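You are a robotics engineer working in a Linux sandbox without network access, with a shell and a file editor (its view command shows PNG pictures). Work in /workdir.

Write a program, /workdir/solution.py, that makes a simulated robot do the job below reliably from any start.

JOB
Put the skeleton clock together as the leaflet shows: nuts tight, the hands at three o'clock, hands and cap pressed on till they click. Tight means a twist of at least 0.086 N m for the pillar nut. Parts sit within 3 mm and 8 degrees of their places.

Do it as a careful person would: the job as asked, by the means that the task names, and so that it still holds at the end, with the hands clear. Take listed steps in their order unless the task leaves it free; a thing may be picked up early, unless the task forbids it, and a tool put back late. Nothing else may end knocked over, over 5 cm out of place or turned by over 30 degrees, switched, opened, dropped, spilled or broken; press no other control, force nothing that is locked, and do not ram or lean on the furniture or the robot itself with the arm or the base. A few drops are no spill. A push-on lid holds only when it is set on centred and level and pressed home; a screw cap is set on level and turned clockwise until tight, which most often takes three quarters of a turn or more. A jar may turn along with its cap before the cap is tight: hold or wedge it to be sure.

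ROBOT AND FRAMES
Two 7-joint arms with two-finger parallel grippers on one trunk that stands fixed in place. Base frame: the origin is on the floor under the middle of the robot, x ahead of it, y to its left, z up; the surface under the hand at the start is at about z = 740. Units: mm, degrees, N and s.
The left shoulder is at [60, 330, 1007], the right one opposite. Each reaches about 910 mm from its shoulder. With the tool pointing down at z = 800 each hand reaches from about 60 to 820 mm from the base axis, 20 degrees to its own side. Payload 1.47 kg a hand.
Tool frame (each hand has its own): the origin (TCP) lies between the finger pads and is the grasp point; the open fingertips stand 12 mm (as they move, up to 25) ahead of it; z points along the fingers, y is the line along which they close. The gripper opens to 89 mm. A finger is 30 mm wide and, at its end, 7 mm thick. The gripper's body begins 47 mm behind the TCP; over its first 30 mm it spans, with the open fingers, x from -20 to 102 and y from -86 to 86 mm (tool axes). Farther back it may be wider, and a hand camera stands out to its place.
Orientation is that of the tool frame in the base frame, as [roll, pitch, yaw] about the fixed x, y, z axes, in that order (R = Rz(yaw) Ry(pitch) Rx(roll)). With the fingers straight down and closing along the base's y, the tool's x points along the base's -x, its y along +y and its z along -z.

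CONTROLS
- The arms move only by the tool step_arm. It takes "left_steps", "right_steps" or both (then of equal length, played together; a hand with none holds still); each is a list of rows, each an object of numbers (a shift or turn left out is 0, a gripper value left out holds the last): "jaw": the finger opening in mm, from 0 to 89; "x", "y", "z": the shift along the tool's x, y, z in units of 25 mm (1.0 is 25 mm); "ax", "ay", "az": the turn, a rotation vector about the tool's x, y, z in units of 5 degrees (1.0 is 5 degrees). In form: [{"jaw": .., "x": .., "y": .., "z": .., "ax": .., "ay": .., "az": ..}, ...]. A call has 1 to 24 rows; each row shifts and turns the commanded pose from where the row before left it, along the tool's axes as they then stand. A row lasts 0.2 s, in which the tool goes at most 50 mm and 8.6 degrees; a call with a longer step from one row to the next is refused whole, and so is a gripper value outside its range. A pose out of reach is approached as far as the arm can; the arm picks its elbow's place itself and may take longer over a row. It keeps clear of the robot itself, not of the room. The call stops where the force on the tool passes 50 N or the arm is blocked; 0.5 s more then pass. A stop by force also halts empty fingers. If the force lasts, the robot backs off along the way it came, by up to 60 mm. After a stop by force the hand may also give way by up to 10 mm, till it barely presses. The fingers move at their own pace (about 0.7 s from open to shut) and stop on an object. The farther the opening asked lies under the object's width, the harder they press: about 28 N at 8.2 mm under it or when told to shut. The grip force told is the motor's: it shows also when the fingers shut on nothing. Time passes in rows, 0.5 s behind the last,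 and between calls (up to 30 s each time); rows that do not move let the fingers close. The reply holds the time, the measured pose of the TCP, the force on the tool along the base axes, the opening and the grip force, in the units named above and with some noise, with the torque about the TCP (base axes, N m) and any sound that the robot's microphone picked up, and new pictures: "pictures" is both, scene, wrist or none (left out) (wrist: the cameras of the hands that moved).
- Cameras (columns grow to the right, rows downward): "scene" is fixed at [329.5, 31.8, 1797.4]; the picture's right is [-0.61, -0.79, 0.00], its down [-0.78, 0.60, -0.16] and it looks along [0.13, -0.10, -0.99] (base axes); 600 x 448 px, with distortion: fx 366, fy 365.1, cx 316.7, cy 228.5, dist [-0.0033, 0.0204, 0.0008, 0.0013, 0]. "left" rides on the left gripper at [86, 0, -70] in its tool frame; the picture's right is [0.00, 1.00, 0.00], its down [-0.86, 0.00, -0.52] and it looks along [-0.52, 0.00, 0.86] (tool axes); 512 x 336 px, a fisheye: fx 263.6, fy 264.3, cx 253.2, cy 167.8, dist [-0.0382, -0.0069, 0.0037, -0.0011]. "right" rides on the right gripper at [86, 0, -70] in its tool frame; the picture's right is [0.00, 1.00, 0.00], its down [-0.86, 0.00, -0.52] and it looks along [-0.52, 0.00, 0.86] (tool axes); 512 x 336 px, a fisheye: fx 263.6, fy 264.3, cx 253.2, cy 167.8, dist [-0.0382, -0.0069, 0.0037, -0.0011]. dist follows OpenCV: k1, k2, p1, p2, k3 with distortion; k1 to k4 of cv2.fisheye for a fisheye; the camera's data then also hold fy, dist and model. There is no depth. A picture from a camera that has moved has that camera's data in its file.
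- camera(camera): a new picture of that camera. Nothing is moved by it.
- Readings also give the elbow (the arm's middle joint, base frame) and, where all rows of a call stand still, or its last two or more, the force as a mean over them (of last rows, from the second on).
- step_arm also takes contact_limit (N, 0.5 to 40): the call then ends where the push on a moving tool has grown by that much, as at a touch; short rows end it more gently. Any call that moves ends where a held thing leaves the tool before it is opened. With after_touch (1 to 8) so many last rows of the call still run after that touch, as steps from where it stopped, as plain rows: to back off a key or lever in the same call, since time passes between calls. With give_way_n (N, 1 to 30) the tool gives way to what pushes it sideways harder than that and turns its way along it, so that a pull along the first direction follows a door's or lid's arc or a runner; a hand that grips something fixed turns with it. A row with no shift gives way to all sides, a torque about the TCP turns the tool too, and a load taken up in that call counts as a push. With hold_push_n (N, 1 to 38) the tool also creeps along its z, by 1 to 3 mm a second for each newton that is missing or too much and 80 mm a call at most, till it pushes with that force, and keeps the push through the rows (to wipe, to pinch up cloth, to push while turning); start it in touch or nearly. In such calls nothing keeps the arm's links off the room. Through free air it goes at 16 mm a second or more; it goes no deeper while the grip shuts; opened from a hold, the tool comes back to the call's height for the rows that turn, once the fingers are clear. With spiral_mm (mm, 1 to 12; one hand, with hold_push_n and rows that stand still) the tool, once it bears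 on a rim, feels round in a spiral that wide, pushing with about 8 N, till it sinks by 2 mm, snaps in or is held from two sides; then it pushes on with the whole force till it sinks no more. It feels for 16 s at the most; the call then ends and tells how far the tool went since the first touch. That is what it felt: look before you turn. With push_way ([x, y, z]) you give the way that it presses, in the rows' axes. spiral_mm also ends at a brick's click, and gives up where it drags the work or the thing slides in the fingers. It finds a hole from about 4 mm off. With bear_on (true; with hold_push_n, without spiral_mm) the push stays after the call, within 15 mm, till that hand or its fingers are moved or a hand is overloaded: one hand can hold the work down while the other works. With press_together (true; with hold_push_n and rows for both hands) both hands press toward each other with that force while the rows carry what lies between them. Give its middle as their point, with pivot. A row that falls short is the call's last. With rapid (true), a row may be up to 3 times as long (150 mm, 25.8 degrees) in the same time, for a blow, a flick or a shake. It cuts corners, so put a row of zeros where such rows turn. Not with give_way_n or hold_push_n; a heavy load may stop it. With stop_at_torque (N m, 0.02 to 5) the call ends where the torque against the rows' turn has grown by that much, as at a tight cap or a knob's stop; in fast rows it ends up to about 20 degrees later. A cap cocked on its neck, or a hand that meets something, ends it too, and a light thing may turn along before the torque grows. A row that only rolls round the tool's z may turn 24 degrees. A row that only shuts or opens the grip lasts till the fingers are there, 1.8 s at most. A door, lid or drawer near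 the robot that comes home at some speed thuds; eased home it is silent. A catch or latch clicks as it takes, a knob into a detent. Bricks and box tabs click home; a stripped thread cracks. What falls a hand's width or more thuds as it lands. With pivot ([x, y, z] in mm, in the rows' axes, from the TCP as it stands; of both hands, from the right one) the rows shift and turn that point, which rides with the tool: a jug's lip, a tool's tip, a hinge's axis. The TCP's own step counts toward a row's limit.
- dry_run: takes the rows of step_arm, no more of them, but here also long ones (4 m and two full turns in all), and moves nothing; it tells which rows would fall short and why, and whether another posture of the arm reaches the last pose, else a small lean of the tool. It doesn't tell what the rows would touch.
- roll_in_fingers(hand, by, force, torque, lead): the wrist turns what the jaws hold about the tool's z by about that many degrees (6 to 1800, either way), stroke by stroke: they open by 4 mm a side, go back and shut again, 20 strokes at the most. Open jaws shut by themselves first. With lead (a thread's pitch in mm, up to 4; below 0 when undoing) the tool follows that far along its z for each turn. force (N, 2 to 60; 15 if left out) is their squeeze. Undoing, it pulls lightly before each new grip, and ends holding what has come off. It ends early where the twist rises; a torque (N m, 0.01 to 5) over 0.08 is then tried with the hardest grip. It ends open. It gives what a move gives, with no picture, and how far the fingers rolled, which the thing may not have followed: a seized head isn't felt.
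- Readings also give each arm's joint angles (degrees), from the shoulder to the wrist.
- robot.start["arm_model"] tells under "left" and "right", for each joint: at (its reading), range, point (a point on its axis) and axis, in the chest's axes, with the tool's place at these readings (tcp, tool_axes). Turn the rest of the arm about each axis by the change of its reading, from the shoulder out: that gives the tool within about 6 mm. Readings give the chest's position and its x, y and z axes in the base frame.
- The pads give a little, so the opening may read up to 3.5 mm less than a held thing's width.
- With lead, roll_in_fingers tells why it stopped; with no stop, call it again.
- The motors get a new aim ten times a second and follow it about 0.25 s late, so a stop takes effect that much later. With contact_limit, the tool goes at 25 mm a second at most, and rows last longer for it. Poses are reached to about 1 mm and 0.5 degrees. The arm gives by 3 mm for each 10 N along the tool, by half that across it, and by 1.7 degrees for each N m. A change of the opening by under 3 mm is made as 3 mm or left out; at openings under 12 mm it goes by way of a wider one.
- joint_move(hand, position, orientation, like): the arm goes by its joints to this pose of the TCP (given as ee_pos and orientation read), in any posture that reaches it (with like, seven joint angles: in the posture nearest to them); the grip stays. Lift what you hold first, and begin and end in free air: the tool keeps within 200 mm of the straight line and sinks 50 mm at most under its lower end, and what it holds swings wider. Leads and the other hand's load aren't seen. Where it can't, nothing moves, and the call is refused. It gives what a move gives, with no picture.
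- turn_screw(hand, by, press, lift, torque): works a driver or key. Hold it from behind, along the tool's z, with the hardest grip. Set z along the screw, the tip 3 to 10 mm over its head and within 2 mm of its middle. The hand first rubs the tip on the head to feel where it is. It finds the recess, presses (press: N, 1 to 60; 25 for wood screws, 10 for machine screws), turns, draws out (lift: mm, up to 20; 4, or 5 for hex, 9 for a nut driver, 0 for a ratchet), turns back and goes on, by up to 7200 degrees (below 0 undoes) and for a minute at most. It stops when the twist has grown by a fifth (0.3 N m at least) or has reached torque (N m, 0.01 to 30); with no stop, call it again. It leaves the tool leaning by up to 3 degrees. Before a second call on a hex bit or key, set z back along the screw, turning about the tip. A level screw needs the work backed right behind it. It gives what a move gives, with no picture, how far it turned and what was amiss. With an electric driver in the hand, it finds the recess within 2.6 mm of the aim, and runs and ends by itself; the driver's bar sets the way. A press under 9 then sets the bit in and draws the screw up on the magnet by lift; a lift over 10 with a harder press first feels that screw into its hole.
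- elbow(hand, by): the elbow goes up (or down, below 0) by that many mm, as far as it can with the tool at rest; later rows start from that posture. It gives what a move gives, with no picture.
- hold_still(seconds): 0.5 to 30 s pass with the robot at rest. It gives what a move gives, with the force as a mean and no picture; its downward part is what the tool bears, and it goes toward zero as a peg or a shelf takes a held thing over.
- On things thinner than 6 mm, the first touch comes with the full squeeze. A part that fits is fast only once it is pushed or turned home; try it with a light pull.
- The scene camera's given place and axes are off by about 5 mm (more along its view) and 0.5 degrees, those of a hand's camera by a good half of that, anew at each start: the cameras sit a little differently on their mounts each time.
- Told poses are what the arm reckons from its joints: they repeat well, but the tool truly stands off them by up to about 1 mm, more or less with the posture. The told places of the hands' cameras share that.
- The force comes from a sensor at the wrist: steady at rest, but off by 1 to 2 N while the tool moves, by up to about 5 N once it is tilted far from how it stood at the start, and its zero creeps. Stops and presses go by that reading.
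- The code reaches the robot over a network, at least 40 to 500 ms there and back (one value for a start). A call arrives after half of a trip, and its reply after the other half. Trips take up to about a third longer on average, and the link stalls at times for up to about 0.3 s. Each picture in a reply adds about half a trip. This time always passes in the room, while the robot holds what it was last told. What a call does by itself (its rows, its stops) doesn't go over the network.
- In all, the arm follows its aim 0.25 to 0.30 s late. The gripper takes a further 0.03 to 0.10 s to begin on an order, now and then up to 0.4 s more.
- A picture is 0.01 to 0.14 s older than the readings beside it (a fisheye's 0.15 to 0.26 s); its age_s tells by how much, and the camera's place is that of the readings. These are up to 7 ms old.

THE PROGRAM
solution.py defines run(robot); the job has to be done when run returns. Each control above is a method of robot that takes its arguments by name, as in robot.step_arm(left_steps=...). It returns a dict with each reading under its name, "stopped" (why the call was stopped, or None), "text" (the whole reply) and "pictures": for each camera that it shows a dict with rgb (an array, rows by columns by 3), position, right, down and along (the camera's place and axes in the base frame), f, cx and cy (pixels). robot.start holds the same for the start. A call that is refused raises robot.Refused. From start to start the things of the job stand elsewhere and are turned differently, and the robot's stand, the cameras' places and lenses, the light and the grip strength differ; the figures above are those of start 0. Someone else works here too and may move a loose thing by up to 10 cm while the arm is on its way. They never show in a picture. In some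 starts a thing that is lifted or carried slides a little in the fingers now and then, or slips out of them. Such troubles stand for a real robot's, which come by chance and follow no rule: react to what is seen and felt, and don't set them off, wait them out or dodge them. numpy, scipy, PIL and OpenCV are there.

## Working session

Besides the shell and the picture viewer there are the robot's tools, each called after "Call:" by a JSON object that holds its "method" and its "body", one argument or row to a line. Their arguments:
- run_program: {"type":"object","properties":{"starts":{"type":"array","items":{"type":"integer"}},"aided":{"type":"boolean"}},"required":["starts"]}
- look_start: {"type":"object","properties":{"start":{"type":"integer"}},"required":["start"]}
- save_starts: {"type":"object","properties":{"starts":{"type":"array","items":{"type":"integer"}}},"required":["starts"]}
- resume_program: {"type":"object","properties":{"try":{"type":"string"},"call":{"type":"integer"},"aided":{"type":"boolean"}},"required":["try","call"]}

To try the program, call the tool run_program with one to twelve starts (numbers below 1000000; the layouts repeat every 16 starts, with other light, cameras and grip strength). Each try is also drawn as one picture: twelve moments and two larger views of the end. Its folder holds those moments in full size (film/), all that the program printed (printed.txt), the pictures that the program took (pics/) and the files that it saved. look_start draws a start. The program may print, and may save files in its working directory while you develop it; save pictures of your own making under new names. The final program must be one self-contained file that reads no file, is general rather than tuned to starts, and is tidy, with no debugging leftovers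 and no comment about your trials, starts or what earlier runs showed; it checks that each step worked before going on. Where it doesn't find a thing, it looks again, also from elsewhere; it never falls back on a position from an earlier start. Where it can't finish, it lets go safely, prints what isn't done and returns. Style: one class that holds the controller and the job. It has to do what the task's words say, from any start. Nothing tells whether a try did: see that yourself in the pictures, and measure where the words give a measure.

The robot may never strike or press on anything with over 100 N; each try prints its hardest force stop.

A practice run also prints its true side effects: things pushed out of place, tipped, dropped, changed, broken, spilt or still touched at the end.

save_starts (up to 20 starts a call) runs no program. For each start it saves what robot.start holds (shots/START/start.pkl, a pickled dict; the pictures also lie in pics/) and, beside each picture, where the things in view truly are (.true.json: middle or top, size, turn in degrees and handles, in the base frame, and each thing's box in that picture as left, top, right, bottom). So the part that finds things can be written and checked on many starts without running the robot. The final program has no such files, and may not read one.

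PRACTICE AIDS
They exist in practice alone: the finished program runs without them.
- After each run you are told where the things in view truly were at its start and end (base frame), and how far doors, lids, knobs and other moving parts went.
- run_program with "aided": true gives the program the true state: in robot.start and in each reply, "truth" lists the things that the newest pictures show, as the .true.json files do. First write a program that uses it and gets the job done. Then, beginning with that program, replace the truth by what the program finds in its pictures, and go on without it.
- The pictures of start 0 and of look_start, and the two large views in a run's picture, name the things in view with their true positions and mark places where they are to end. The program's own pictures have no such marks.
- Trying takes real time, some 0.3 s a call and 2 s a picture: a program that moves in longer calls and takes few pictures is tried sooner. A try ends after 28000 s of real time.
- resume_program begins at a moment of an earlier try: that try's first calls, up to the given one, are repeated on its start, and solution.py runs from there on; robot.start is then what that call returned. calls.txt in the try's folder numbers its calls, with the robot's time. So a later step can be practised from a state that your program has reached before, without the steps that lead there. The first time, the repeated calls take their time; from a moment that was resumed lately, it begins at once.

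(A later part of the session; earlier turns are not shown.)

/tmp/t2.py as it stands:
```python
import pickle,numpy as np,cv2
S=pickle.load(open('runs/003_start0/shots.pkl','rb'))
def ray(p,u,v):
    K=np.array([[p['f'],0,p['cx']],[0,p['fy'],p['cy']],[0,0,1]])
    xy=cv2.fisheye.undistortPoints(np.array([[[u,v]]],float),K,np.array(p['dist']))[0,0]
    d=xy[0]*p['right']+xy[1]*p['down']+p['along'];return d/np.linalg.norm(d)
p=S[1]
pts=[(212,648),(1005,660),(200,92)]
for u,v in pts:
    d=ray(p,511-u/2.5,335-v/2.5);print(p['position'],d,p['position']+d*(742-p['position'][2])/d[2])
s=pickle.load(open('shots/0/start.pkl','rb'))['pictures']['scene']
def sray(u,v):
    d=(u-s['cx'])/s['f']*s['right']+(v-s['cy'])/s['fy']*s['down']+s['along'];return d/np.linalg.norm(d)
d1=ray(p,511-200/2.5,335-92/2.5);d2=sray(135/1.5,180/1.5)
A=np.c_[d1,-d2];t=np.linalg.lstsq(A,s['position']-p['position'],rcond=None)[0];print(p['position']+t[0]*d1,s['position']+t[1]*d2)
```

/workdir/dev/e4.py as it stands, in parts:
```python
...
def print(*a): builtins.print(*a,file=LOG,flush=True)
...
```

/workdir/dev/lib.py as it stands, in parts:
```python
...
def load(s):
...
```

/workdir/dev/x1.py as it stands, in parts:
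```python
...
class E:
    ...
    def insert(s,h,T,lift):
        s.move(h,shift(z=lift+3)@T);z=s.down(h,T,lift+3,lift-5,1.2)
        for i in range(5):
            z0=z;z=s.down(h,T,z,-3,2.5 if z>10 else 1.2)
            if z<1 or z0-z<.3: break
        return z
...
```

View /workdir/start0/pics/000_scene.png

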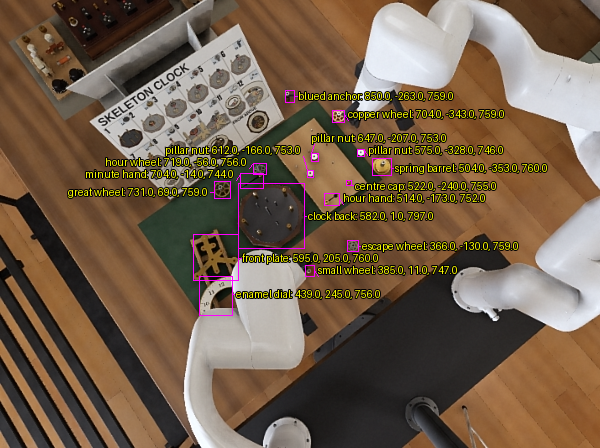

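```bash
cd /workdir && ls runs runs/010_start0 v shots/0 shots/0/pics && cat dev/t2.py dev/t4.py dev/mont.py && python3 -c "
import pickle
d=pickle.load(open('shots/0/start.pkl','rb'));print(d.keys());print({k:(v if k!='rgb' else v.shape) for k,v in d['pictures']['scene'].items()})
" && cat runs/008_start2/log.txt | cut -c1-220 | head -150
```

```text
runs:
002_start11
003_start0
004_start0
005_start2
005_start3
006_start0
007_start0
008_start2
009_start2
010_start0
010_start1
010_start10
010_start12
010_start13
010_start15
010_start4
010_start5
010_start6
010_start7
010_start8
010_start9

runs/010_start0:
calls.txt
film
film.png
log.txt
pics
printed.txt
shots.pkl
solution.py

shots/0:
pics
start.pkl

shots/0/pics:
000_left.json
000_left.png
000_left.true.json
000_right.json
000_right.png
000_right.true.json
000_scene.json
000_scene.png
000_scene.true.json

v:
m.png
m2.png
scenes0.png
scenes1.png
scenes2.png
scenes3.png
from lib import *
def ortho(v,c,w,h,res,yaw=-90):
    a,b=np.meshgrid((np.arange(int(w/res))+.5)*res-w/2,h/2-(np.arange(int(h/res))+.5)*res)
    u=project(v,carry(shift(*c)@turn(Z,yaw),np.stack([a,b,0*a],-1))).astype(np.float32)
    im=cv2.remap(v.p['rgb'][...,::-1],u,None,cv2.INTER_CUBIC)
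    for k in range(-200,201,20):
        i=int((k+w/2)/res);cv2.line(im,(i,0),(i,8 if k%100 else 20),(255,255,0));j=int((h/2-k)/res);cv2.line(im,(0,j),(8 if k%100 else 20,j),(255,255,0))
    return im
if __name__=='__main__':
  ims=[]
  for hand,c,idx in(('right',(620,-190,748),(5,6)),('left',(520,225,752),(6,7))):
    A=oldviews('runs/006_start0/shots.pkl',None,hand);V=[v for v in A if v.p['tag']=='clock']
    pose,m=calibrate(CLOCK,frame((582,1,740),turn(Z,-89)[:3,:3]),V)
    for v in A: v.pose=v.told@m
    for i in idx: ims.append(ortho(A[i],c,220,340,.5))
  mont(ims,4,1)
from lib import *
def mosaic(V,z,res=2):
    x,y=np.meshgrid(np.arange(1000,200,-res),np.arange(560,-560,-res),indexing='ij');P=np.stack([x,y,0*x+z],-1).astype(float)
    acc=0;W=0
    for v in V:
        u=project(v,P).astype(np.float32);im=cv2.remap(v.image,u,None,cv2.INTER_LINEAR)
        ok=in_sight(v,P[::4,::4].reshape(-1,3)).reshape(P[::4,::4].shape[:2]).astype(np.float32);ok=cv2.erode(ok,np.ones((3,3)));ok=cv2.resize(ok,P.shape[1::-1])
        w=ok*np.exp(-np.sum((P[...,:2]-v.pose[:2,3])**2,-1)/2/60**2)+ok*1e-6;acc=acc+im*w[...,None];W=W+w
    return (acc/(W[...,None]+1e-9))[...,::-1].astype(np.uint8)
if __name__=='__main__':
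    ims=[]
    for s in STARTS:
        A,L=cached(s);im=mosaic([v for v in A if v.tag=='survey'],748);cv2.putText(im,str(s),(5,25),0,1,(255,255,0),2);ims.append(im)
    mont(ims,4,.85)
import sys, cv2, numpy as np
def mont(ims, cols, scale=1.0, out='v/m.png'):
    ims=[cv2.resize(i,None,fx=scale,fy=scale,interpolation=cv2.INTER_CUBIC) for i in ims]
    h=max(i.shape[0] for i in ims); w=max(i.shape[1] for i in ims)
    rows=(len(ims)+cols-1)//cols
    m=np.zeros((rows*h,cols*w,3),np.uint8)
    for k,i in enumerate(ims):
        if i.ndim==2: i=cv2.cvtColor(i,cv2.COLOR_GRAY2BGR)
        m[k//cols*h:k//cols*h+i.shape[0],k%cols*w:k%cols*w+i.shape[1]]=i
    cv2.imwrite(out,m)
if __name__=='__main__':
    cols=int(sys.argv[1]); sc=float(sys.argv[2])
    mont([cv2.imread(f) for f in sys.argv[3:]],cols,sc)
dict_keys(['stopped', 'text', 'clock', 'left_ee_pos', 'left_orientation', 'left_wrist_force', 'left_moment', 'left_grip_width', 'left_gripper_force', 'left_joint angles', 'left_elbow', 'right_ee_pos', 'right_orientation', 'right_wrist_force', 'right_moment', 'right_grip_width', 'right_gripper_force', 'right_joint angles', 'right_elbow', 'chest position', 'chest axes', 'pictures', 'arm_model'])
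{'position': array([ 329.5,   31.8, 1797.4]), 'right': array([-0.6107, -0.7919,  0.    ]), 'down': array([-0.7811,  0.6023, -0.1649]), 'along': array([ 0.1306, -0.1007, -0.9863]), 'f': 366.0, 'cx': 316.7, 'cy': 228.5, 'fy': 365.1, 'dist': array([-0.0033,  0.0204,  0.0008,  0.0013,  0.    ]), 'model': 'radial', 'age_s': 0.115, 'rgb': (448, 600, 3)}
['spring barrel', 'great wheel', 'copper wheel', 'escape wheel', 'blued anchor', 'front plate', 'small wheel', 'hour wheel', 'enamel dial', 'pillar nut', 'pillar nut', 'pillar nut', 'hour hand', 'minute hand', 'centre ca
calib left 6 [594.66 101.74 740.05] yaw -91.6 tilt 0.2 [-0.84 -2.37 -1.07] [-0.16 -0.02 -0.34]
calib right 5 [594.55 101.32 739.93] yaw -91.8 tilt 0.2 [-0.74 -0.06  4.91] [-0.16 -0.01  0.01]
SKIP spring barrel
== great wheel right merit 14.4 t 52.2
 seen [ 587.05 -293.32  739.89] yaw 140.9 tilt 0.0 guess [ 588. -294.  740.] yaw 141.0 tilt 0.0 0.68
 grip 12.0 28.4 err [-0.15  0.72  0.11] [-0.04 -0.2  -0.1 ] [ 0.03 -0.02  0.  ]
 lifted 12.0 [-0.07 -0.36 -0.14] [ 0.04  0.01 -0.01]
 inhand [ 0.62 -0.3  -0.11] [-0.9   1.03  0.06] 0.48 free [ 1.19  0.11 -0.41] [-1.92  1.6   0.05] 0.51
 inhand [0.17 0.2  0.1 ] [-0.75  0.36  0.07] 0.56 free [0.28 0.35 0.22] [-1.08  0.6   0.08] 0.55
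 clock [594.71 101.77 740.06] yaw -91.9 tilt 0.2 0.61 1767 [0.21 0.21 0.16]
  down to 90.9 at [ 0.11  0.24 90.84] [ 0.11  0.01 -0.02] [ 0.  -1.1 -0.1] [0. 0. 0.] 
   .. stopped in row 14 (right hand): the force on the tool changed by as much as was asked; the []
  down to -3 at [-0.09 -0.36 61.94] [ 0.25  0.   -0.03] [-0.5 -0.4 -0.1] [0.   0.03 0.  ] STOP
   .. stopped in row 3 (right hand): the force on the tool changed by as much as was asked; the  []
  down to -3 at [-0.19 -0.46 59.24] [ 0.25  0.   -0.03] [-0.7 -0.7 -0.2] [ 0.02  0.04 -0.01] STOP
   .. stopped in row 3 (right hand): the force on the tool changed by as much as was asked; the  []
  down to -3 at [-0.19 -0.56 58.04] [ 0.25  0.   -0.03] [-0.1 -0.4 -0.3] [ 0.06 -0.02 -0.01] STOP
   .. stopped in row 2 (right hand): the force on the tool changed by as much as was asked; the  []
  down to -3 at [-0.19 -0.46 56.74] [ 0.18 -0.07 -0.02] [-0.6 -0.6  0. ] [0.02 0.01 0.01] STOP
   .. stopped in row 2 (right hand): the force on the tool changed by as much as was asked; the  []
  down to -3 at [-0.19 -0.36 56.24] [ 0.04  0.08 -0.02] [-0.4 -0.8 -0.1] [ 0.03  0.03 -0.01] STOP
 after [ 0.45  0.26 19.39] yaw -89.9 tilt 0.2 0.72 [([595.0, 101.0, 778.0], 168.0, 0, [759.0, 798.0])]
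== copper wheel right merit 14.6 t 82.0
 seen [ 671.98 -224.76  739.93] yaw -174.2 tilt 0.0 guess [ 671.92 -225.01  740.  ] yaw -174.0 tilt 0.0 0.62
 grip 12.0 28.3 err [0.52 0.06 0.77] [ 0.11 -0.31  0.18] [0.08 0.04 0.  ]
 lifted 12.0 [-0.1  -0.58 -0.28] [ 0.07  0.   -0.01]
 inhand [ 0.99  0.16 -0.42] [-0.34  1.13  0.03] 0.45 free [ 3.07  0.23 -1.68] [-0.64  3.06  0.01] 0.53
 inhand [ 0.44  0.07 -0.01] [-0.18  0.53  0.02] 0.59 free [ 1.31  0.05 -0.2 ] [-0.2   1.58 -0.02] 0.61
 clock [594.47 101.57 740.08] yaw -91.8 tilt 0.1 0.62 1853 [0.21 0.21 0.15]
  down to 35.699999999999996 at [-0.43  0.17 35.52] [ 0.23  0.19 -0.02] [-1.9  1.2  0.5] [0.15 0.1  0.  ] 
   .. stopped in row 16 (right hand): the force on the tool changed by as much as was asked; the []
  down to -3 at [0.07 0.07 0.02] [ 0.01 -0.04 -0.01] [ 0.1 -0.2  0.8] [ 0.06 -0.01  0.01] STOP
 after [32.01 11.61 17.39] yaw 29.4 tilt 0.3 0.74 [([606.0, 69.0, 778.0], -63.0, 0, [759.0, 798.0])]
== escape wheel left merit 15.3 t 113.5
 seen [411.48  90.79 739.92] yaw -0.8 tilt 0.0 guess [411.  91. 740.] yaw -1.0 tilt 0.0 0.62
 grip 12.0 28.3 err [-0.08 -0.39  1.08] [0.33 0.3  0.25] [-0.03  0.01 -0.01]
   .. stopped in row 5 (left hand): the held thing left the tool; the commanded pose is now the  []
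 lifted 0.0 [0.28 0.17 0.13] [ 0.02  0.02 -0.01]
 inhand [-0.03  0.38  0.  ] [-0.03  0.03 -0.  ] 0.13 free [-0.42  0.64  0.57] [-0.47  0.18 -0.  ] 0.14
 inhand [-0.24  0.15 -0.01] [-0.22  0.85  0.01] 0.15 free [1.39 1.86 1.49] [-3.64  5.54  0.04] 0.22
 clock [595.41 101.52 740.32] yaw -91.6 tilt 0.2 0.57 1817 [0.21 0.21 0.15]
  down to 35.699999999999996 at [ 0.27 -0.   35.52] [ 0.08 -0.01 -0.  ] [0.1 0.2 0.2] [-0.02  0.   -0.01] 
   .. stopped in row 14 (left hand): the force on the tool changed by as much as was asked; the  []
  down to -3 at [-0.43 -0.3   8.02] [ 0.08 -0.01 -0.  ] [0.  0.1 0.7] [ 0.    0.01 -0.01] STOP
   .. stopped in row 4 (left hand): the force on the tool changed by as much as was asked; the c []
  down to -3 at [-0.33 -0.4   8.02] [ 0.18  0.02 -0.  ] [-0.3  0.2  0.6] [-0.01 -0.01 -0.01] STOP
 after [17.05 37.48 19.88] yaw 134.5 tilt 0.2 0.12 [([414.0, 94.0, 753.0], -9.0, 69, [726.0, 779.0])]
== blued anchor left merit 11.8 t 137.7
 seen [367.68 -89.41 740.  ] yaw -107.4 tilt 0.1 guess [365.55 -90.93 740.  ] yaw -105.0 tilt 0.0 0.55
 grip 12.0 28.2 err [0.57 0.3  0.3 ] [0.3  0.15 0.34] [-0.03  0.04 -0.01]
 lifted 12.0 [ 0.29  0.04 -0.03] [ 0.02  0.06 -0.01]
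 inhand [-0.99 -0.01  0.02] [-1.37 -0.27  0.26] 0.51 free [-3.67  0.29  3.79] [-2.02  1.95 -0.08] 0.61
 inhand [-0.06  0.29  0.03] [-0.63  0.07  0.33] 0.52 free [-0.62  0.77  1.33] [-1.35  1.39 -0.08] 0.53
 clock [595.1  100.67 740.42] yaw -91.8 tilt 0.2 0.58 1830 [0.21 0.21 0.15]
  down to 35.699999999999996 at [-0.75  0.24 35.8 ] [-0.09  0.2  -0.  ] [-1.7  0.   0.4] [ 0.06  0.16 -0.01] 
   .. stopped in row 16 (left hand): the force on the tool changed by as much as was asked; the  []
  down to -3 at [-0.45  0.64 -0.9 ] [-0.11 -0.02 -0.  ] [ 0.3 -0.1  0.5] [0.01 0.03 0.  ] STOP
 after [-13.15  40.56  19.49] yaw -0.3 tilt 0.5 0.65 [([635.0, 109.0, 778.0], -89.0, 0, [759.0, 798.0])]
== front plate left merit 14.2 t 162.1
 seen [644.78 305.22 751.78] yaw -88.7 tilt 0.1 guess [645.2  305.71 752.  ] yaw -89.0 tilt 0.0 0.73
   .. stopped in row 7 (left hand): the force on the tool changed by as much as was asked; the c []
 grip 14.0 27.4 err [0.   0.29 1.37] [0.4  0.23 0.87] [-0.06 -0.05  0.03]
 lifted 14.0 [ 0.17  0.02 -1.03] [ 0.02  0.07 -0.01]
 inhand [ 0.26 -0.39 -0.02] [ 0.2  -0.42 -0.13] 0.5 free [ 0.31 -0.53 -0.02] [ 0.13 -0.41 -0.1 ] 0.5
 inhand [-0.2  -0.33  0.13] [-0.35  0.16 -0.22] 0.53 free [-0.23 -0.44  0.25] [-0.46  0.2  -0.24] 0.52
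 clock [595.4  101.15 740.22] yaw -91.7 tilt 0.2 0.63 1068 [0.21 0.21 0.15]
  down to 50.0 at [-0.48 -0.1  48.98] [ 0.19  0.05 -0.19] [ 0.3  0.  -0.9] [0.04 0.04 0.  ] 
   .. stopped in row 22 (left hand): the force on the tool changed by as much as was asked; the  []
  down to -3 at [-0.38  0.3  -0.42] [ 0.19  0.05 -0.19] [-0.2  0.   0.9] [0.09 0.08 0.  ] STOP
 after [-0.38 -0.54 58.72] yaw -0.2 tilt 0.3 0.76 [([613.0, 101.0, 808.0], -92.0, 0, [800.0, 817.0])]
== pillar nut left merit 13.0 t 186.7
 seen [ 559.78 -113.73  748.  ] yaw -169.0 tilt 0.0 guess [ 559.86 -114.03  748.  ] yaw -169.0 tilt 0.0 0.79
 grip 19.2 28.2 err [ 0.62 -0.07  0.3 ] [ 0.32 -0.12  0.2 ] [ 0.02  0.05 -0.01]
 lifted 19.2 [0.16 0.05 0.06] [ 0.    0.03 -0.01]
 inhand [-0.4  -0.64 -0.03] [-0.11 -0.38 -0.  ] 0.61 free [-1.61 -0.98  0.99] [ 0.63 -1.07 -0.01] 0.6
 inhand [ 0.25 -0.19  0.15] [ 0.06 -1.23  0.01] 0.73 free [-0.89 -0.23  1.27] [ 0.32 -2.01  0.01] 0.75
 clock [594.04 101.31 740.26] yaw -91.6 tilt 0.2 0.54 1218 [0.23 0.21 0.16]
   .. stopped in row 7 (left hand): the force on the tool changed by as much as was asked; the c []
  down to 4.0 at [ 0.2  -0.14  4.2 ] [ 0.03  0.11 -0.1 ] [0.1 0.1 0.5] [-0.01  0.03 -0.02] STOP
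   .. stopped in row 4 (left hand): the force on the tool changed by as much as was asked; the c []
  down to -3 at [ 0.2  -0.14  4.2 ] [ 0.03  0.11 -0.1 ] [0.5 0.1 0.4] [-0.02  0.05 -0.01] STOP
  roll [ 0.5  -0.04  3.6 ] 29.1 265.4 ['chest axes: [[1.0, 0.0, 0.0], [0.0, 1.0, 0.0], [0.0, 0.0, 1.0]]', 'fingers rolled: 1100.0', 'strokes: 7']
  roll [0.8  1.56 2.9 ] 29.6 341.1 ['fingers rolled: 1031.0', 'strokes: 8', 'stopped: the twist at the wrist rose to the torque asked for']
 after [-0.2  66.51 64.39] yaw -30.5 tilt 0.1 0.73 [([661.0, 100.0, 809.0], -129.0, 0, [804.0, 815.0]), ([599.0, -128.0, 753.0], -97.0, 0, [748.0, 759.0]), ([469.0, -254.0, 746.0], -19.0, 0, [740.0, 751.0])]
== pillar nut right merit 12.8 t 350.8
 seen [ 598.86 -128.29  747.99] yaw -97.0 tilt 0.0 guess [ 598.98 -128.14  748.  ] yaw -97.0 tilt 0.0 0.83
 grip 22.4 27.9 err [-0.86 -0.71 -0.89] [-0.27 -1.11  0.32] [-0.01 -0.09 -0.01]
 lifted 22.4 [-0.33 -0.22 -2.69] [-0.02  0.01  0.  ]
 inhand [-0.12 -1.28 -0.05] [-0.08 -2.08 -0.01] 0.75 free [-0.23 -1.46 -0.02] [ 0.03 -2.44 -0.01] 0.77
 inhand [0.5  0.64 0.15] [ 0.56 -0.53  0.09] 0.31 free [2.37 0.74 2.26] [ 2.7  10.42  0.33] 0.69
 clock [593.11 101.75 740.26] yaw -91.2 tilt 0.1 0.01 1234 [0.44 0.41 0.2 ]
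   .. stopped in row 4 (right hand): the force on the tool changed by as much as was asked; the  []
  down to 4.0 at [ 4.53 -0.97 33.98] [ 0.9  -1.12  0.55] [-3.  -2.8  3.1] [ 0.04 -0.01  0.06] STOP
   .. stopped in row 3 (right hand): the force on the tool changed by as much as was asked; the  []
  down to -3 at [ 4.33 -0.97 33.98] [ 0.85 -1.2   0.45] [-0.8 -0.9  0.6] [ 0.03 -0.06  0.  ] STOP
  roll [ 3.33 -2.47 37.48] 0.0 394.1 ['fingers rolled: 200.0', 'strokes: 2', 'stopped: the grip shut on nothing']
 after [ 56.66 -28.07  64.96] yaw 29.7 tilt 0.0 0.02 [([661.0, 100.0, 809.0], -129.0, 0, [804.0, 815.0]), ([447.0, -133.0, 746.0], 61.0, 0, [740.0, 751.0]), ([469.0, -254.0, 746.0], -19.0, 0, [740.0, 751.0])]
== pillar nut left merit 12.4 t 402.4
 seen [ 468.82 -253.69  740.  ] yaw -19.0 tilt 0.0 guess [ 469.14 -254.05  740.  ] yaw -19.0 tilt 0.0 0.77
 grip 19.2 27.6 err [ 1.08 -0.21  0.2 ] [ 0.44 -0.26  0.48] [0.06 0.06 0.  ]
 lifted 19.2 [ 0.34 -0.16  0.14] [ 0.06  0.02 -0.01]
 inhand [-0.52 -0.96 -0.05] [ 0.04 -0.85  0.  ] 0.8 free [-1.28 -1.25  0.53] [ 0.91 -1.41 -0.01] 0.79
 inhand [-0.1  -0.29  0.01] [ 0.41 -0.5   0.04] 0.56 free [ 0.39 -0.67 -0.56] [ 2.32 -0.55  0.06] 0.56
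 clock [595.25 100.23 740.03] yaw -91.6 tilt 0.2 0.33 1315 [0.23 0.26 0.18]
   .. stopped in row 7 (left hand): the force on the tool changed by as much as was asked; the c []
  down to 4.0 at [0.25 0.36 7.61] [ 0.18 -0.14 -0.  ] [0.3 0.3 0.4] [0.02 0.02 0.  ] STOP
   .. stopped in row 3 (left hand): the force on the tool changed by as much as was asked; the c []
  down to -3 at [0.15 0.46 7.51] [ 0.18 -0.14 -0.  ] [0.4 0.2 0.3] [0.04 0.07 0.  ] STOP
  roll [-1.25  2.56  7.31] 29.1 481.6 ['chest axes: [[1.0, 0.0, 0.0], [0.0, 1.0, 0.0], [0.0, 0.0, 1.0]]', 'fingers rolled: 1050.0', 'strokes: 7']
  roll [-1.25  2.46  5.41] 29.1 550.2 ['chest axes: [[1.0, 0.0, 0.0], [0.0, 1.0, 0.0], [0.0, 0.0, 1.0]]', 'fingers rolled: 1080.0', 'strokes: 7']
  roll [-0.45  1.66  5.01] 29.1 581.0 ['fingers rolled: 183.0', 'strokes: 4', 'stopped: the twist at the wrist rose to the torque asked for']
 after [-56.82 -27.91  65.54] yaw 61.0 tilt 0.2 0.74 [([661.0, 100.0, 809.0], -129.0, 0, [804.0, 815.0]), ([447.0, -133.0, 746.0], 61.0, 0, [740.0, 751.0]), ([568.0, 158.0, 809.0], 167.0, 0, [804.0, 815.0])]
== small wheel left merit 14.2 t 584.4
MOVED {'name': 'small wheel', 'centre': [335.0, -181.0, 749.0], 'size': [32.0, 32.0, 14.0], 'yaw': 70.0, 'tilt': 132, 'foot_top_z': [729.0, 769.0]}
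== small wheel left merit 14.4 t 588.7
 seen [ 334.15 -181.38  742.25] yaw 70.1 tilt 0.0 guess [ 335.   -181.    742.25] yaw 70.0 tilt 0.0 0.27
   .. stopped in row 5 (left hand): the force on the tool changed by as much as was asked; the c []
 grip 4.4 25.8 err [-1.05 -2.12 14.15] [-1.02 -0.35  3.38] [-0.08  0.09 -0.02]
 lifted 2.0 [-0.09 -0.07  0.34] [ 0.02 -0.02 -0.02]
 inhand [-0.32  0.03 -0.06] [0.02 0.73 0.  ] 0.11 free [-2.52 -0.82  1.6 ] [4.02 0.65 0.  ] 0.13
 inhand [ 0.47 -0.07  0.06] [ 0.06 -1.05 -0.  ] 0.07 free [ 1.6  -0.95 -0.41] [ 0.48 -0.15  0.01] 0.12
 clock [594.92 101.55 740.04] yaw -91.5 tilt 0.1 0.4 1593 [0.21 0.22 0.16]
   .. stopped in row 3 (left hand): the force on the tool changed by as much as was asked; the c []
  down to 8 at [-0.14 -0.38 17.18] [-0.17 -0.18 -0.01] [ 0.2 -1.3  1.2] [-0.01 -0.05 -0.02] STOP
   .. stopped in row 3 (left hand): the force on the tool changed by as much as was asked; the c []
  down to -3 at [-0.14 -0.08 16.88] [-0.17 -0.18 -0.01] [-0.4 -0.4  0.7] [ 0.03 -0.02 -0.02] STOP
 after [-24.53 -12.26  62.4 ] yaw 164.3 tilt 0.2 0.1 [([589.0, 120.0, 813.0], 15.0, 130, [794.0, 832.0])]
== hour wheel left merit 15.3 t 609.9
 seen [352.61   1.4  739.98] yaw -120.6 tilt 0.0 guess [353.   1. 740.] yaw -121.0 tilt 0.0 0.75
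 grip 12.0 27.9 err [-0.31  0.4   0.72] [-0.04 -0.3   0.39] [ 0.05 -0.02 -0.02]
 lifted 12.0 [-0.05 -0.26  0.19] [ 0.01  0.02 -0.02]
 inhand [0.32 0.21 0.06] [-1.08  2.37  0.17] 0.42 free [ 1.25  0.72 -0.08] [-2.74  4.25  0.18] 0.49
 inhand [0.22 0.3  0.01] [-0.38  0.22  0.07] 0.48 free [0.3  0.65 0.18] [-1.21  0.79  0.11] 0.51
 clock [594.79 101.24 740.21] yaw -91.3 tilt 0.1 0.36 1420 [0.22 0.23 0.17]
  down to 46.0 at [ 0.24  0.31 46.  ] [ 0.08 -0.01  0.09] [-0.1 -0.4  0.1] [ 0.05 -0.02 -0.01] 
   .. stopped in row 9 (left hand): the force on the tool changed by as much as was asked; the c []
  down to -3 at [-0.16  0.51 29.1 ] [ 0.08 -0.01  0.09] [ 0.  -0.4 -0.2] [ 0.05  0.   -0.01] STOP
   .. stopped in row 3 (left hand): the force on the tool changed by as much as was asked; the c []
  down to -3 at [-0.16  0.31 27.7 ] [ 0.08 -0.01  0.09] [-0.4  0.1  0. ] [ 0.03 -0.03 -0.02] STOP
   .. stopped in row 3 (left hand): the force on the tool changed by as much as was asked; the c []
  down to -3 at [-0.26  0.41 26.3 ] [ 0.08 -0.01  0.09] [0.  0.2 0. ] [ 0.04  0.   -0.02] STOP
   .. stopped in row 3 (left hand): the force on the tool changed by as much as was asked; the c []
  down to -3 at [-0.06  0.51 23.7 ] [ 0.08 -0.01  0.09] [-0.8  0.5  0.1] [ 0.02 -0.05 -0.01] STOP
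   .. stopped in row 4 (left hand): the force on the tool changed by as much as was asked; the c []
  down to -3 at [ 0.04  0.31 19.7 ] [ 0.08 -0.01  0.09] [-0.3  0.6  0.6] [ 0.03  0.   -0.01] STOP
 after [ 0.28  0.14 65.37] yaw -45.0 tilt 0.4 0.21 [([595.0, 102.0, 836.0], -140.0, 2, [823.0, 850.0])]
== enamel dial left merit 15.7 t 637.5
 seen [501.01 302.9  752.09] yaw -88.8 tilt 0.1 guess [501.   302.98 752.  ] yaw -89.0 tilt 0.0 0.65
 grip 33.5 27.7 err [ 0.04  0.02 -0.06] [ 0.17 -0.19  0.59] [0.02 0.   0.  ]
```

```bash
cd /workdir && export OMP_NUM_THREADS=1 OPENBLAS_NUM_THREADS=1 && time python3 dev/t4.py && cat > /tmp/q.py <<'E'
import sys;sys.path.insert(0,'/workdir/dev')
from lib import *
for s in range(16):
    T=json.load(open(f'/workdir/shots/{s}/pics/000_scene.true.json'))
    if s==0: print(json.dumps(T)[:1500])
E
python3 /tmp/q.py
```

```text
{"time_s": 0.0, "things": [{"name": "clock back", "centre": [582.0, 1.0, 797.0], "size": [185.0, 185.0, 115.0], "yaw": -89.0, "tilt": 0, "foot_top_z": [740.0, 855.0], "box": [238, 183, 304, 248]}, {"name": "spring barrel", "centre": [504.0, -353.0, 760.0], "size": [54.0, 54.0, 39.0], "yaw": 40.0, "tilt": 0, "foot_top_z": [740.0, 779.0], "box": [372, 158, 391, 175]}, {"name": "great wheel", "centre": [731.0, 69.0, 759.0], "size": [49.0, 49.0, 39.0], "yaw": -179.0, "tilt": 0, "foot_top_z": [740.0, 779.0], "box": [214, 181, 230, 198]}, {"name": "copper wheel", "centre": [704.0, -343.0, 759.0], "size": [41.0, 41.0, 39.0], "yaw": 164.0, "tilt": 0, "foot_top_z": [740.0, 779.0], "box": [332, 110, 344, 122]}, {"name": "escape wheel", "centre": [366.0, -130.0, 759.0], "size": [32.0, 32.0, 39.0], "yaw": 153.0, "tilt": 0, "foot_top_z": [740.0, 779.0], "box": [347, 240, 358, 251]}, {"name": "blued anchor", "centre": [850.0, -263.0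, 759.0], "size": [21.0, 33.0, 39.0], "yaw": -68.0, "tilt": 0, "foot_top_z": [740.0, 779.0], "box": [285, 90, 294, 102]}, {"name": "front plate", "centre": [595.0, 205.0, 760.0], "size": [133.0, 118.0, 17.0], "yaw": -104.0, "tilt": 0, "foot_top_z": [752.0, 769.0], "box": [193, 234, 238, 280]}, {"name": "small wheel", "centre": [385.0, 11.0, 747.0], "size": [32.0, 32.0, 14.0], "yaw": -152.0, "tilt": 0, "foot_top_z": [740.0, 754.0], "box": [305, 265, 314, 276]}, {"name": "hour wheel", "centre": [719.0, -56.0, 756.0], "size": [39.0, 39.0, 25.0], "yaw": -81.0, "tilt
real	0m9.608s
user	0m9.393s
sys	0m0.474s
```

View /workdir/v/m.png

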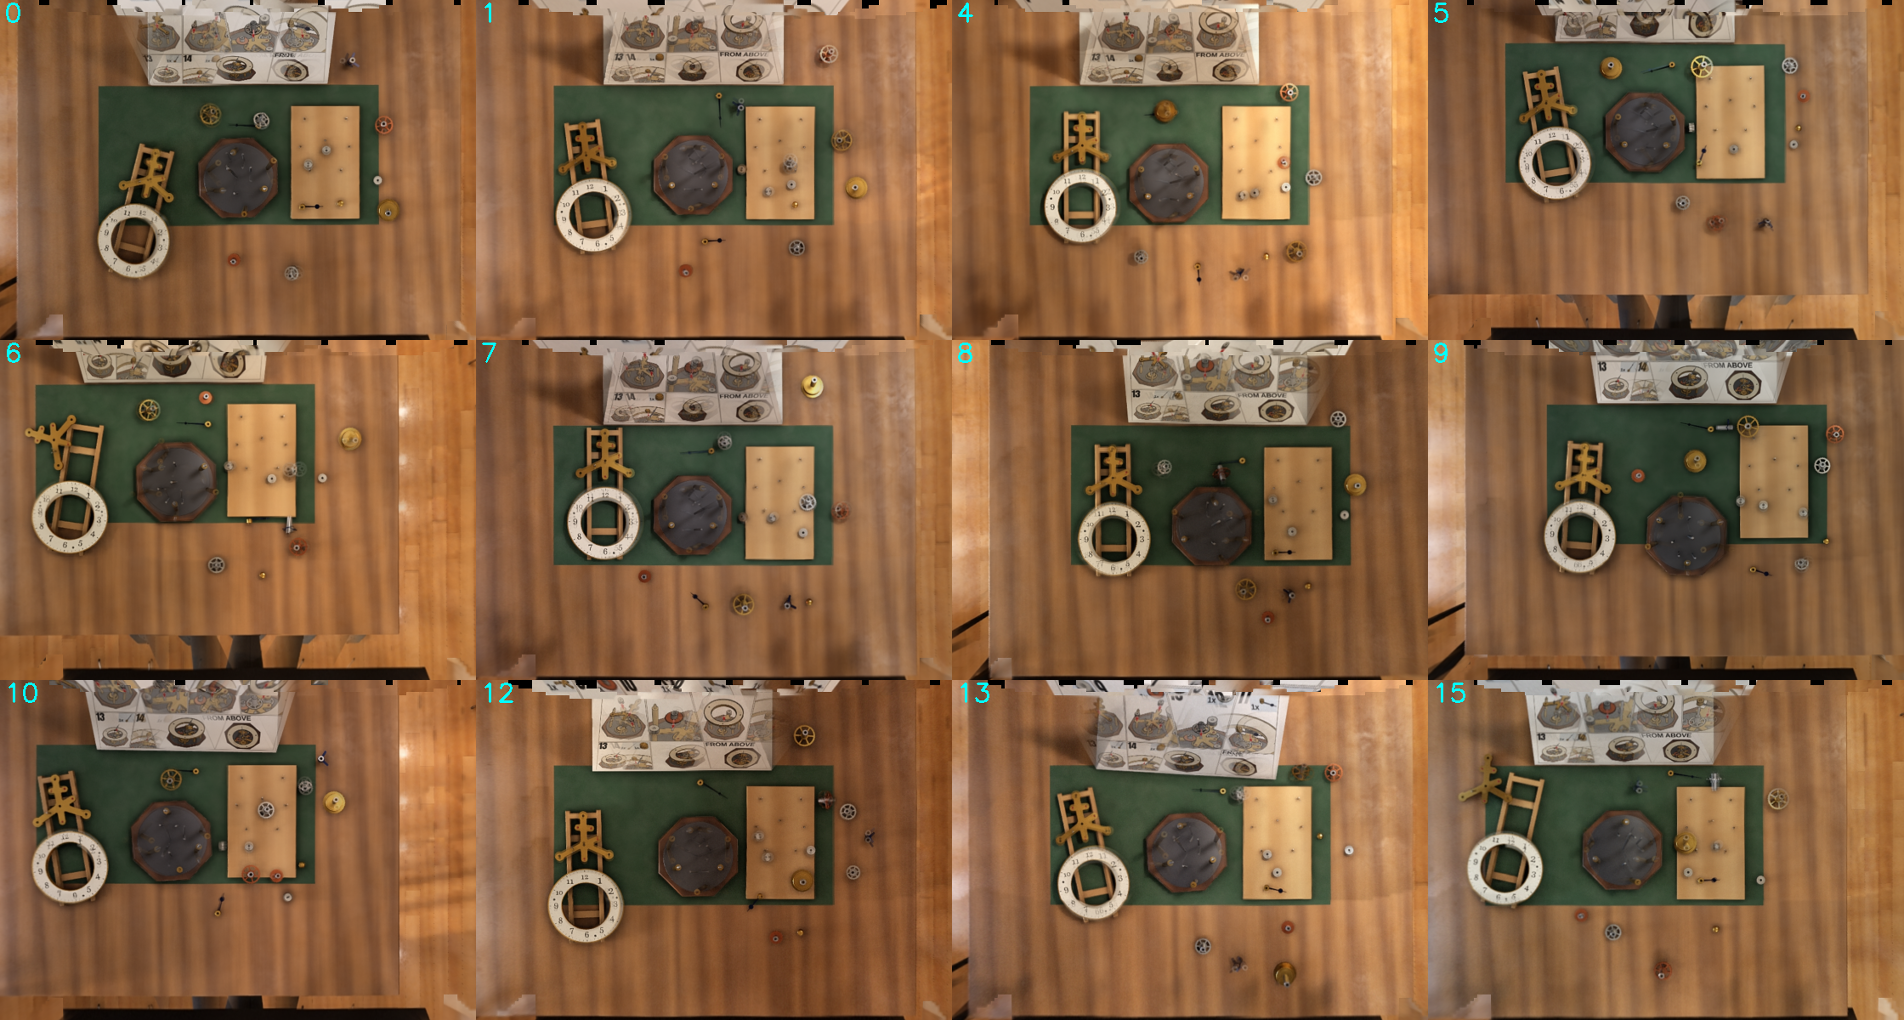

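```bash
cd /workdir && cat runs/008_start2/log.txt | cut -c1-200 | tail -n +150 | grep -v "force on the tool changed"; cat runs/009_start2/log.txt | cut -c1-260 | head -60; cat runs/008_start2/printed.txt | tail -20 | cut -c1-600
```

```text
 grip 33.5 27.7 err [ 0.04  0.02 -0.06] [ 0.17 -0.19  0.59] [0.02 0.   0.  ]
 lifted 33.5 [-0.16 -0.19 -1.02] [-0.06  0.01 -0.02]
 inhand [0.22 0.12 0.21] [0.22 0.48 0.  ] 0.58 free [ 0.3  -0.18  0.76] [0.4  0.31 0.2 ] 0.64
 inhand [-0.68 -1.05 -0.26] [ 1.01 -0.75  0.73] 0.55 free [-0.94 -1.45 -0.33] [ 1.15 -1.16  0.85] 0.65
 clock [595.22 100.89 740.45] yaw -91.1 tilt 0.2 0.4 1001 [0.23 0.23 0.17]
  down to 3.0 at [ 0.9  -3.51 20.84] [-0.06 -1.04 -0.57] [-0.7 -0.2  0.3] [-0.04  0.01 -0.02] STOP
  down to -3 at [ 1.8  -3.41 20.94] [-0.06 -1.04 -0.57] [-0.2 -0.1  0.6] [-0.05  0.02 -0.01] STOP
 after [ 0.    0.18 82.91] yaw -0.2 tilt 1.0 0.21 [([599.0, 97.0, 844.0], -91.0, 9, [822.0, 867.0])]
== hour hand left merit 15.0 t 657.5
MOVED {'name': 'hour hand', 'centre': [485.0, -17.0, 746.0], 'size': [55.0, 13.0, 9.0], 'yaw': -163.0, 'tilt': 90, 'foot_top_z': [738.0, 753.0]}
== hour hand left merit 14.1 t 660.8
 seen [505.01 -11.7  741.7 ] yaw -163.9 tilt 0.0 guess [503.84 -11.24 741.7 ] yaw -163.0 tilt 0.0 0.0
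   .. stopped in row 1 (left hand): the held thing left the tool; the commanded pose is now the  []
 grip 58.0 13.2 err [  0.89 -11.9   37.1 ] [-4.27  1.4  12.53] [ 0.18 -0.01  0.02]
 lifted 60.4 [  0.34 -10.79  13.82] [ 0.23 -0.04 -0.01]
 inhand [0.04 0.05 0.  ] [ 0.   -0.05  0.  ] 0.01 free [0.31 0.06 0.09] [ 0.38 -0.29 -0.47] 0.01
 inhand [ 0.2   0.58 -0.02] [-0.07 -0.22  0.2 ] 0.12 free [ 1.6   0.62 -3.19] [ 0.91 -3.92 -0.9 ] 0.17
 clock [595.76 101.28 740.56] yaw -90.4 tilt 0.3 0.27 570 [0.29 0.27 0.18]
  down to 21.0 at [ 1.11  2.23 16.13] [-0.    0.8   0.44] [ 0.2 -0.2  0.5] [ 0.03  0.03 -0.01] 
  down to -3 at [ 1.31  2.63 -8.07] [0.02 0.9  0.44] [ 0.2 -0.2  0.1] [ 0.02  0.03 -0.01] 
  press 10 [  1.91   2.53 -14.17] [-1.83  1.17  6.86] [ 0.05  0.23 -0.03]
  press 20 [  1.91   2.63 -14.27] [-6.55  3.01 18.73] [ 0.1   0.49 -0.03]
  press 30 [  2.01   2.53 -14.27] [-10.82   4.9   28.59] [ 0.15  0.71 -0.04]
 after [-0.2  -0.06 88.44] yaw -0.3 tilt 0.1 0.2 [([485.0, -17.0, 746.0], -163.0, 90, [738.0, 753.0])]
== minute hand left merit 13.6 t 695.8
 seen [716.83  58.43 740.02] yaw -2.6 tilt 0.0 guess [716.85  59.11 740.  ] yaw -2.0 tilt 0.0 0.74
 grip 13.2 27.7 err [-0.03  0.07  0.08] [-0.07 -0.3   1.7 ] [-0.01  0.05 -0.02]
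 lifted 13.2 [ 0.   -0.26  0.24] [ 0.05  0.01 -0.02]
 inhand [-0.1  -0.47  0.02] [ 0.04 -0.65  0.52] 0.46 free [-1.06 -0.89  0.98] [ 2.84 -1.22  3.2 ] 0.47
 inhand [-0.64  0.29  0.01] [-0.08  0.59  0.19] 0.67 free [-2.36  0.47  1.67] [-0.57  0.32 -0.26] 0.71
 clock [594.75 101.41 740.66] yaw -92.1 tilt 0.4 0.4 550 [0.24 0.32 0.18]
  down to 12.0 at [ 0.02  1.06 11.14] [ 0.11  0.1  -0.1 ] [0.4 2.  0.7] [ 0.1   0.03 -0.01] 
  down to -3 at [-0.08  1.06  8.94] [ 0.11  0.1  -0.1 ] [ 0.3  0.9 -0.1] [ 0.11  0.02 -0.02] STOP
  down to -3 at [0.12 1.16 3.94] [ 0.2  -0.01 -0.  ] [0.2 2.2 0.1] [ 0.1   0.01 -0.02] STOP
  down to -3 at [0.32 0.86 2.54] [ 0.2  -0.11 -0.  ] [-0.7  2.5  1.1] [ 0.08 -0.03  0.  ] STOP
  down to -3 at [0.22 0.86 2.14] [ 0.4  -0.31  0.19] [-1.   2.4  0.7] [ 0.09 -0.09 -0.01] STOP
  down to -3 at [0.32 0.96 2.24] [-0.09  0.1  -0.3 ] [-0.2  2.9  0.6] [0.14 0.   0.  ] STOP
  press 10 [0.12 1.06 0.64] [-2.32  4.51  8.04] [ 0.18  0.09 -0.01]
  press 20 [0.32 0.96 0.14] [-7.54  7.13 18.37] [ 0.21  0.17 -0.01]
   ..  ['heard: snap']
  press 30 [ 0.42  0.86 -1.26] [-13.13   9.72  28.21] [0.3  0.25 0.02]
 after [ 0.02 -0.24 99.05] yaw 0.7 tilt 0.2 0.6 [([629.0, 101.0, 843.0], -91.0, 0, [839.0, 848.0])]
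== centre cap right merit 13.0 t 735.1
 seen [ 580.04 -225.97  740.01] yaw -47.0 tilt 0.0 guess [ 580. -226.  740.] yaw -47.0 tilt 0.0 0.71
 grip 14.0 27.9 err [ 0.46 -0.73 -0.31] [-0.64 -0.17  0.11] [ 0.05 -0.12 -0.01]
 lifted 14.0 [-0.42  0.17 -0.28] [-0.03 -0.05  0.  ]
 inhand [-0.29  0.19 -0.02] [-0.02  1.42 -0.  ] 0.57 free [-0.56  0.19  0.32] [ 0.07  2.25 -0.  ] 0.59
 inhand [ 0.35  0.35 -0.05] [-0.07 -0.11  0.01] 0.54 free [ 2.02  0.48 -1.57] [-0.79  0.38  0.02] 0.57
 clock [595.12 102.39 740.54] yaw -91.4 tilt 0.4 0.38 541 [0.26 0.26 0.18]
  down to 3.0 at [-0.01 -0.12  2.75] [-0.05 -0.23  0.  ] [-0.9  0.2  0. ] [ 0.02 -0.09  0.  ] 
  down to -3 at [0.29 0.18 1.45] [-0.05 -0.23  0.  ] [-0.9  0.   0.6] [ 0.02 -0.1   0.  ] STOP
  down to -3 at [0.29 0.38 1.45] [ 0.03 -0.02 -0.  ] [-0.7 -0.4  0.9] [ 0.04 -0.07  0.  ] STOP
  press 10 [0.39 0.58 1.15] [-2.66 -2.25  7.89] [-0.02 -0.02  0.01]
   ..  ['heard: snap']
  press 20 [ 0.29  0.68 -1.65] [-5.72 -4.33 16.59] [-0.09  0.    0.  ]
  press 30 [ 1.69  1.88 -8.05] [-6.33 -5.03 24.22] [-0.18  0.   -0.05]
 after [  0.02  -0.03 107.83] yaw 73.9 tilt 0.2 0.6 [([595.0, 102.0, 854.0], -17.0, 0, [848.0, 861.0])]
dict_keys(['stopped', 'text', 'clock', 'left_ee_pos', 'left_orientation', 'left_wrist_force', 'left_moment', 'left_grip_width', 'left_gripper_force', 'left_joint angles', 'left_elbow', 'right_ee_pos', 'right_orientation', 'right_wrist_force', 'right_moment', '
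back 207.6 [-0.2  0.2 -0.4] roll 135 tilt 1.88 27.2 [0.3 0.1 0.2] [-0.02  0.05 -0.01] 
shut 208.6 [-0.1 -0.4 -0.2] roll 135 tilt 1.7 19.2 [-0.42 -0.4   0.43] [-0.05  0.13 -0.01] 
turn 212.0 [ 0.   0.4 -1.5] roll -135 tilt 1.88 19.2 [-1.  -0.8  2.7] [-0.1   0.01 -0.03] [([595.0, 101.0, 797.0], -92.0, 0), ([661.0, 99.0, 814.0], -34.0, 0)]
back 216.0 [ 0.3  0.4 -2.7] roll 135 tilt 1.9 27.2 [ 0.4 -0.2 -0.1] [ 0.02  0.05 -0.01] 
shut 217.0 [-0.4  0.2 -2.7] roll 135 tilt 1.71 19.6 [-0.76  0.03  0.59] [0.02 0.13 0.  ] 
turn 220.5 [-0.3  0.  -3.6] roll -135 tilt 1.68 19.2 [-3.7  1.1  2. ] [0.05 0.04 0.  ] [([595.0, 101.0, 797.0], -92.0, 0), ([661.0, 99.0, 813.0], 54.0, 0)]
back 225.1 [ 0.2  0.8 -4.9] roll 135 tilt 1.93 27.2 [0.2 0.  0.7] [ 0.01  0.03 -0.01] 
shut 226.1 [-0.2  0.3 -4.9] roll 135 tilt 1.75 19.6 [-1.01  0.14  0.62] [-0.03  0.14 -0.01] 
   .. stopped in row 12 (left hand): the torque grew by the amount asked; the commanded pose is  []
turn 229.8 [-0.1 -0.1 -5.5] roll -96 tilt 1.22 19.2 [-0.5  0.2  0.7] [0.02 0.12 0.  ] [([595.0, 101.0, 797.0], -92.0, 0), ([661.0, 99.0, 813.0], -177.0, 0)]
, -330.0, 1246.9]
left joints allow a turn about the tool's z of: [100.0, -290.0]
chest position: [-0.0, -0.2, 1006.9]
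chest axes: [[1.0, 0.0, 0.0], [0.0, 1.0, 0.0001], [0.0, -0.0001, 1.0]]
stopped in row 12 (left hand): the torque grew by the amount asked; the commanded pose is now the measured one
rest 230.8 [-0.1 -0.1 -5.5] roll -96 tilt 1.3 19.2 [ 0.31 -0.51  0.14] [0.02 0.08 0.  ] 
back 234.6 [-0.3 -0.6 -5.6] roll 135 tilt 1.36 27.2 [ 0.3  0.  -0.3] [-0.02  0.05 -0.02] 
shut 235.6 [ 0.   0.  -5.5] roll 135 tilt 1.26 19.6 [ 0.89 -0.17  0.36] [-0.04  0.09 -0.01] 
   .. stopped in row 4 (left hand): the torque grew by the amount asked; the commanded pose is n []
turn 236.9 [ 0.   0.  -5.6] roll 88 tilt 1.04 19.6 [ 1.5 -0.8  0.6] [-0.01  0.11 -0.02] [([595.0, 101.0, 797.0], -92.0, 0), ([661.0, 99.0, 812.0], 137.0, 0)]
0.2, 1247.0]
left joints allow a turn about the tool's z of: [290.0, -100.0]
chest position: [0.1, -0.1, 1006.9]
chest axes: [[1.0, 0.0, -0.0001], [0.0, 1.0, -0.0001], [0.0001, 0.0001, 1.0]]
stopped in row 4 (left hand): the torque grew by the amount asked; the commanded pose is now the measured one
back 239.3 [ 0.2 -0.5 -5.6] roll 135 tilt 1.36 27.2 [-0.2  0.4  2.8] [ 0.03  0.13 -0.01] 
shut 240.3 [ 0.1  0.1 -5.3] roll 135 tilt 1.36 19.6 [0.59 0.46 0.57] [-0.04  0.05  0.  ] 
   .. stopped in row 5 (left hand): the torque grew by the amount asked; the commanded pose is n []
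turn 241.9 [-1.   0.2 -5.7] roll 56 tilt 0.86 19.6 [1.3 0.5 0.3] [0.01 0.08 0.  ] [([595.0, 101.0, 797.0], -91.0, 0), ([661.0, 100.0, 812.0], 59.0, 0)]
.0, -330.2, 1247.0]
left joints allow a turn about the tool's z of: [250.0, -140.0]
chest position: [0.1, -0.1, 1006.9]
chest axes: [[1.0, 0.0, 0.0], [0.0, 1.0, -0.0001], [0.0, 0.0001, 1.0]]
stopped in row 5 (left hand): the torque grew by the amount asked; the commanded pose is now the measured one
back 244.4 [-1.2 -0.4 -5.5] roll 135 tilt 1.08 26.8 [0.2 0.2 0. ] [-0.03  0.04 -0.02] 
shut 245.4 [-0.3  0.7 -5.7] roll 135 tilt 1.08 19.2 [ 2.19 -0.2  -0.09] [-0.01  0.1  -0.01] 
   .. stopped in row 5 (left hand): the torque grew by the amount asked; the commanded pose is n []
turn 247.4 [-1.3  1.3 -5.9] roll 35 tilt 0.58 19.2 [0.8 0.5 0.7] [ 0.01  0.05 -0.03] [([594.0, 102.0, 797.0], -91.0, 0), ([660.0, 100.0, 812.0], -41.0, 0)]
0, -330.2, 1247.1]
left joints allow a turn about the tool's z of: [230.0, -160.0]
chest position: [-0.0, -0.1, 1006.9]
chest axes: [[1.0, 0.0, 0.0], [0.0, 1.0, -0.0001], [0.0, 0.0001, 1.0]]
stopped in row 5 (left hand): the torque grew by the amount asked; the commanded pose is now the measured one
back 250.1 [-1.2  1.2 -5.4] roll 135 tilt 0.86 27.2 [ 0.5 -0.1  0.1] [ 0.01  0.08 -0.01] 
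shut 251.1 [-1.1  1.8 -5.7] roll 135 tilt 0.86 19.6 [ 2.14  0.05 -0.06] [0.02 0.04 0.  ] 
turn 255.9 [-1.3  1.2 -5.8] roll -135 tilt 0.64 19.6 [0.1 1.3 3.8] [0.09 0.09 0.02] [([594.0, 101.0, 797.0], -91.0, 0), ([660.0, 100.0, 811.0], 51.0, 0)]
back 260.4 [-1.5  1.3 -6. ] roll 136 tilt 0.51 27.2 [ 1.1 -0.3  2.4] [0.03 0.14 0.01] 
shut 261.4 [-1.1  1.4 -5.7] roll 135 tilt 0.64 19.6 [1.47 0.22 2.64] [-0.01  0.18  0.  ] 
turn 265.2 [-1.2  0.9 -5.7] roll -135 tilt 0.64 19.6 [0.  0.8 3.6] [ 0.02  0.13 -0.02] [([594.0, 101.0, 797.0], -91.0, 0), ([660.0, 100.0, 811.0], 142.0, 0)]
back 269.2 [-1.7  1.6 -6.1] roll 135 tilt 0.36 27.2 [-0.6  1.   3.2] [ 0.04  0.16 -0.02] 
shut 270.4 [-1.6  1.1 -5.7] roll 135 tilt 0.95 19.6 [0.58 0.4  3.25] [0.02 0.11 0.  ] 
turn 274.6 [-1.7  0.2 -5.7] roll -135 tilt 0.57 19.2 [-0.8 -0.9  4.5] [-0.04  0.08 -0.01] [([594.0, 101.0, 797.0], -91.0, 0), ([660.0, 99.0, 810.0], -126.0, 0)]
back 279.1 [-1.8  0.7 -6. ] roll 136 tilt 0.61 27.6 [-0.7  0.6  3.1] [ 0.03  0.13 -0.03] 
shut 280.1 [-1.3  0.5 -5.8] roll 136 tilt 0.58 19.2 [-0.8   0.23  3.45] [0.05 0.17 0.01] 
   .. stopped in row 9 (left hand): the torque grew by the amount asked; the commanded pose is n []
turn 283.5 [-1.1  0.  -5.8] roll -34 tilt 0.64 19.2 [ 2.  -0.5  0.3] [-0.13  0.12  0.01] [([594.0, 101.0, 797.0], -92.0, 0), ([660.0, 99.0, 810.0], 65.0, 0)]
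 [-117.0, -329.9, 1247.0]
left joints allow a turn about the tool's z of: [160.0, -230.0]
chest position: [-0.0, -0.2, 1006.9]
```

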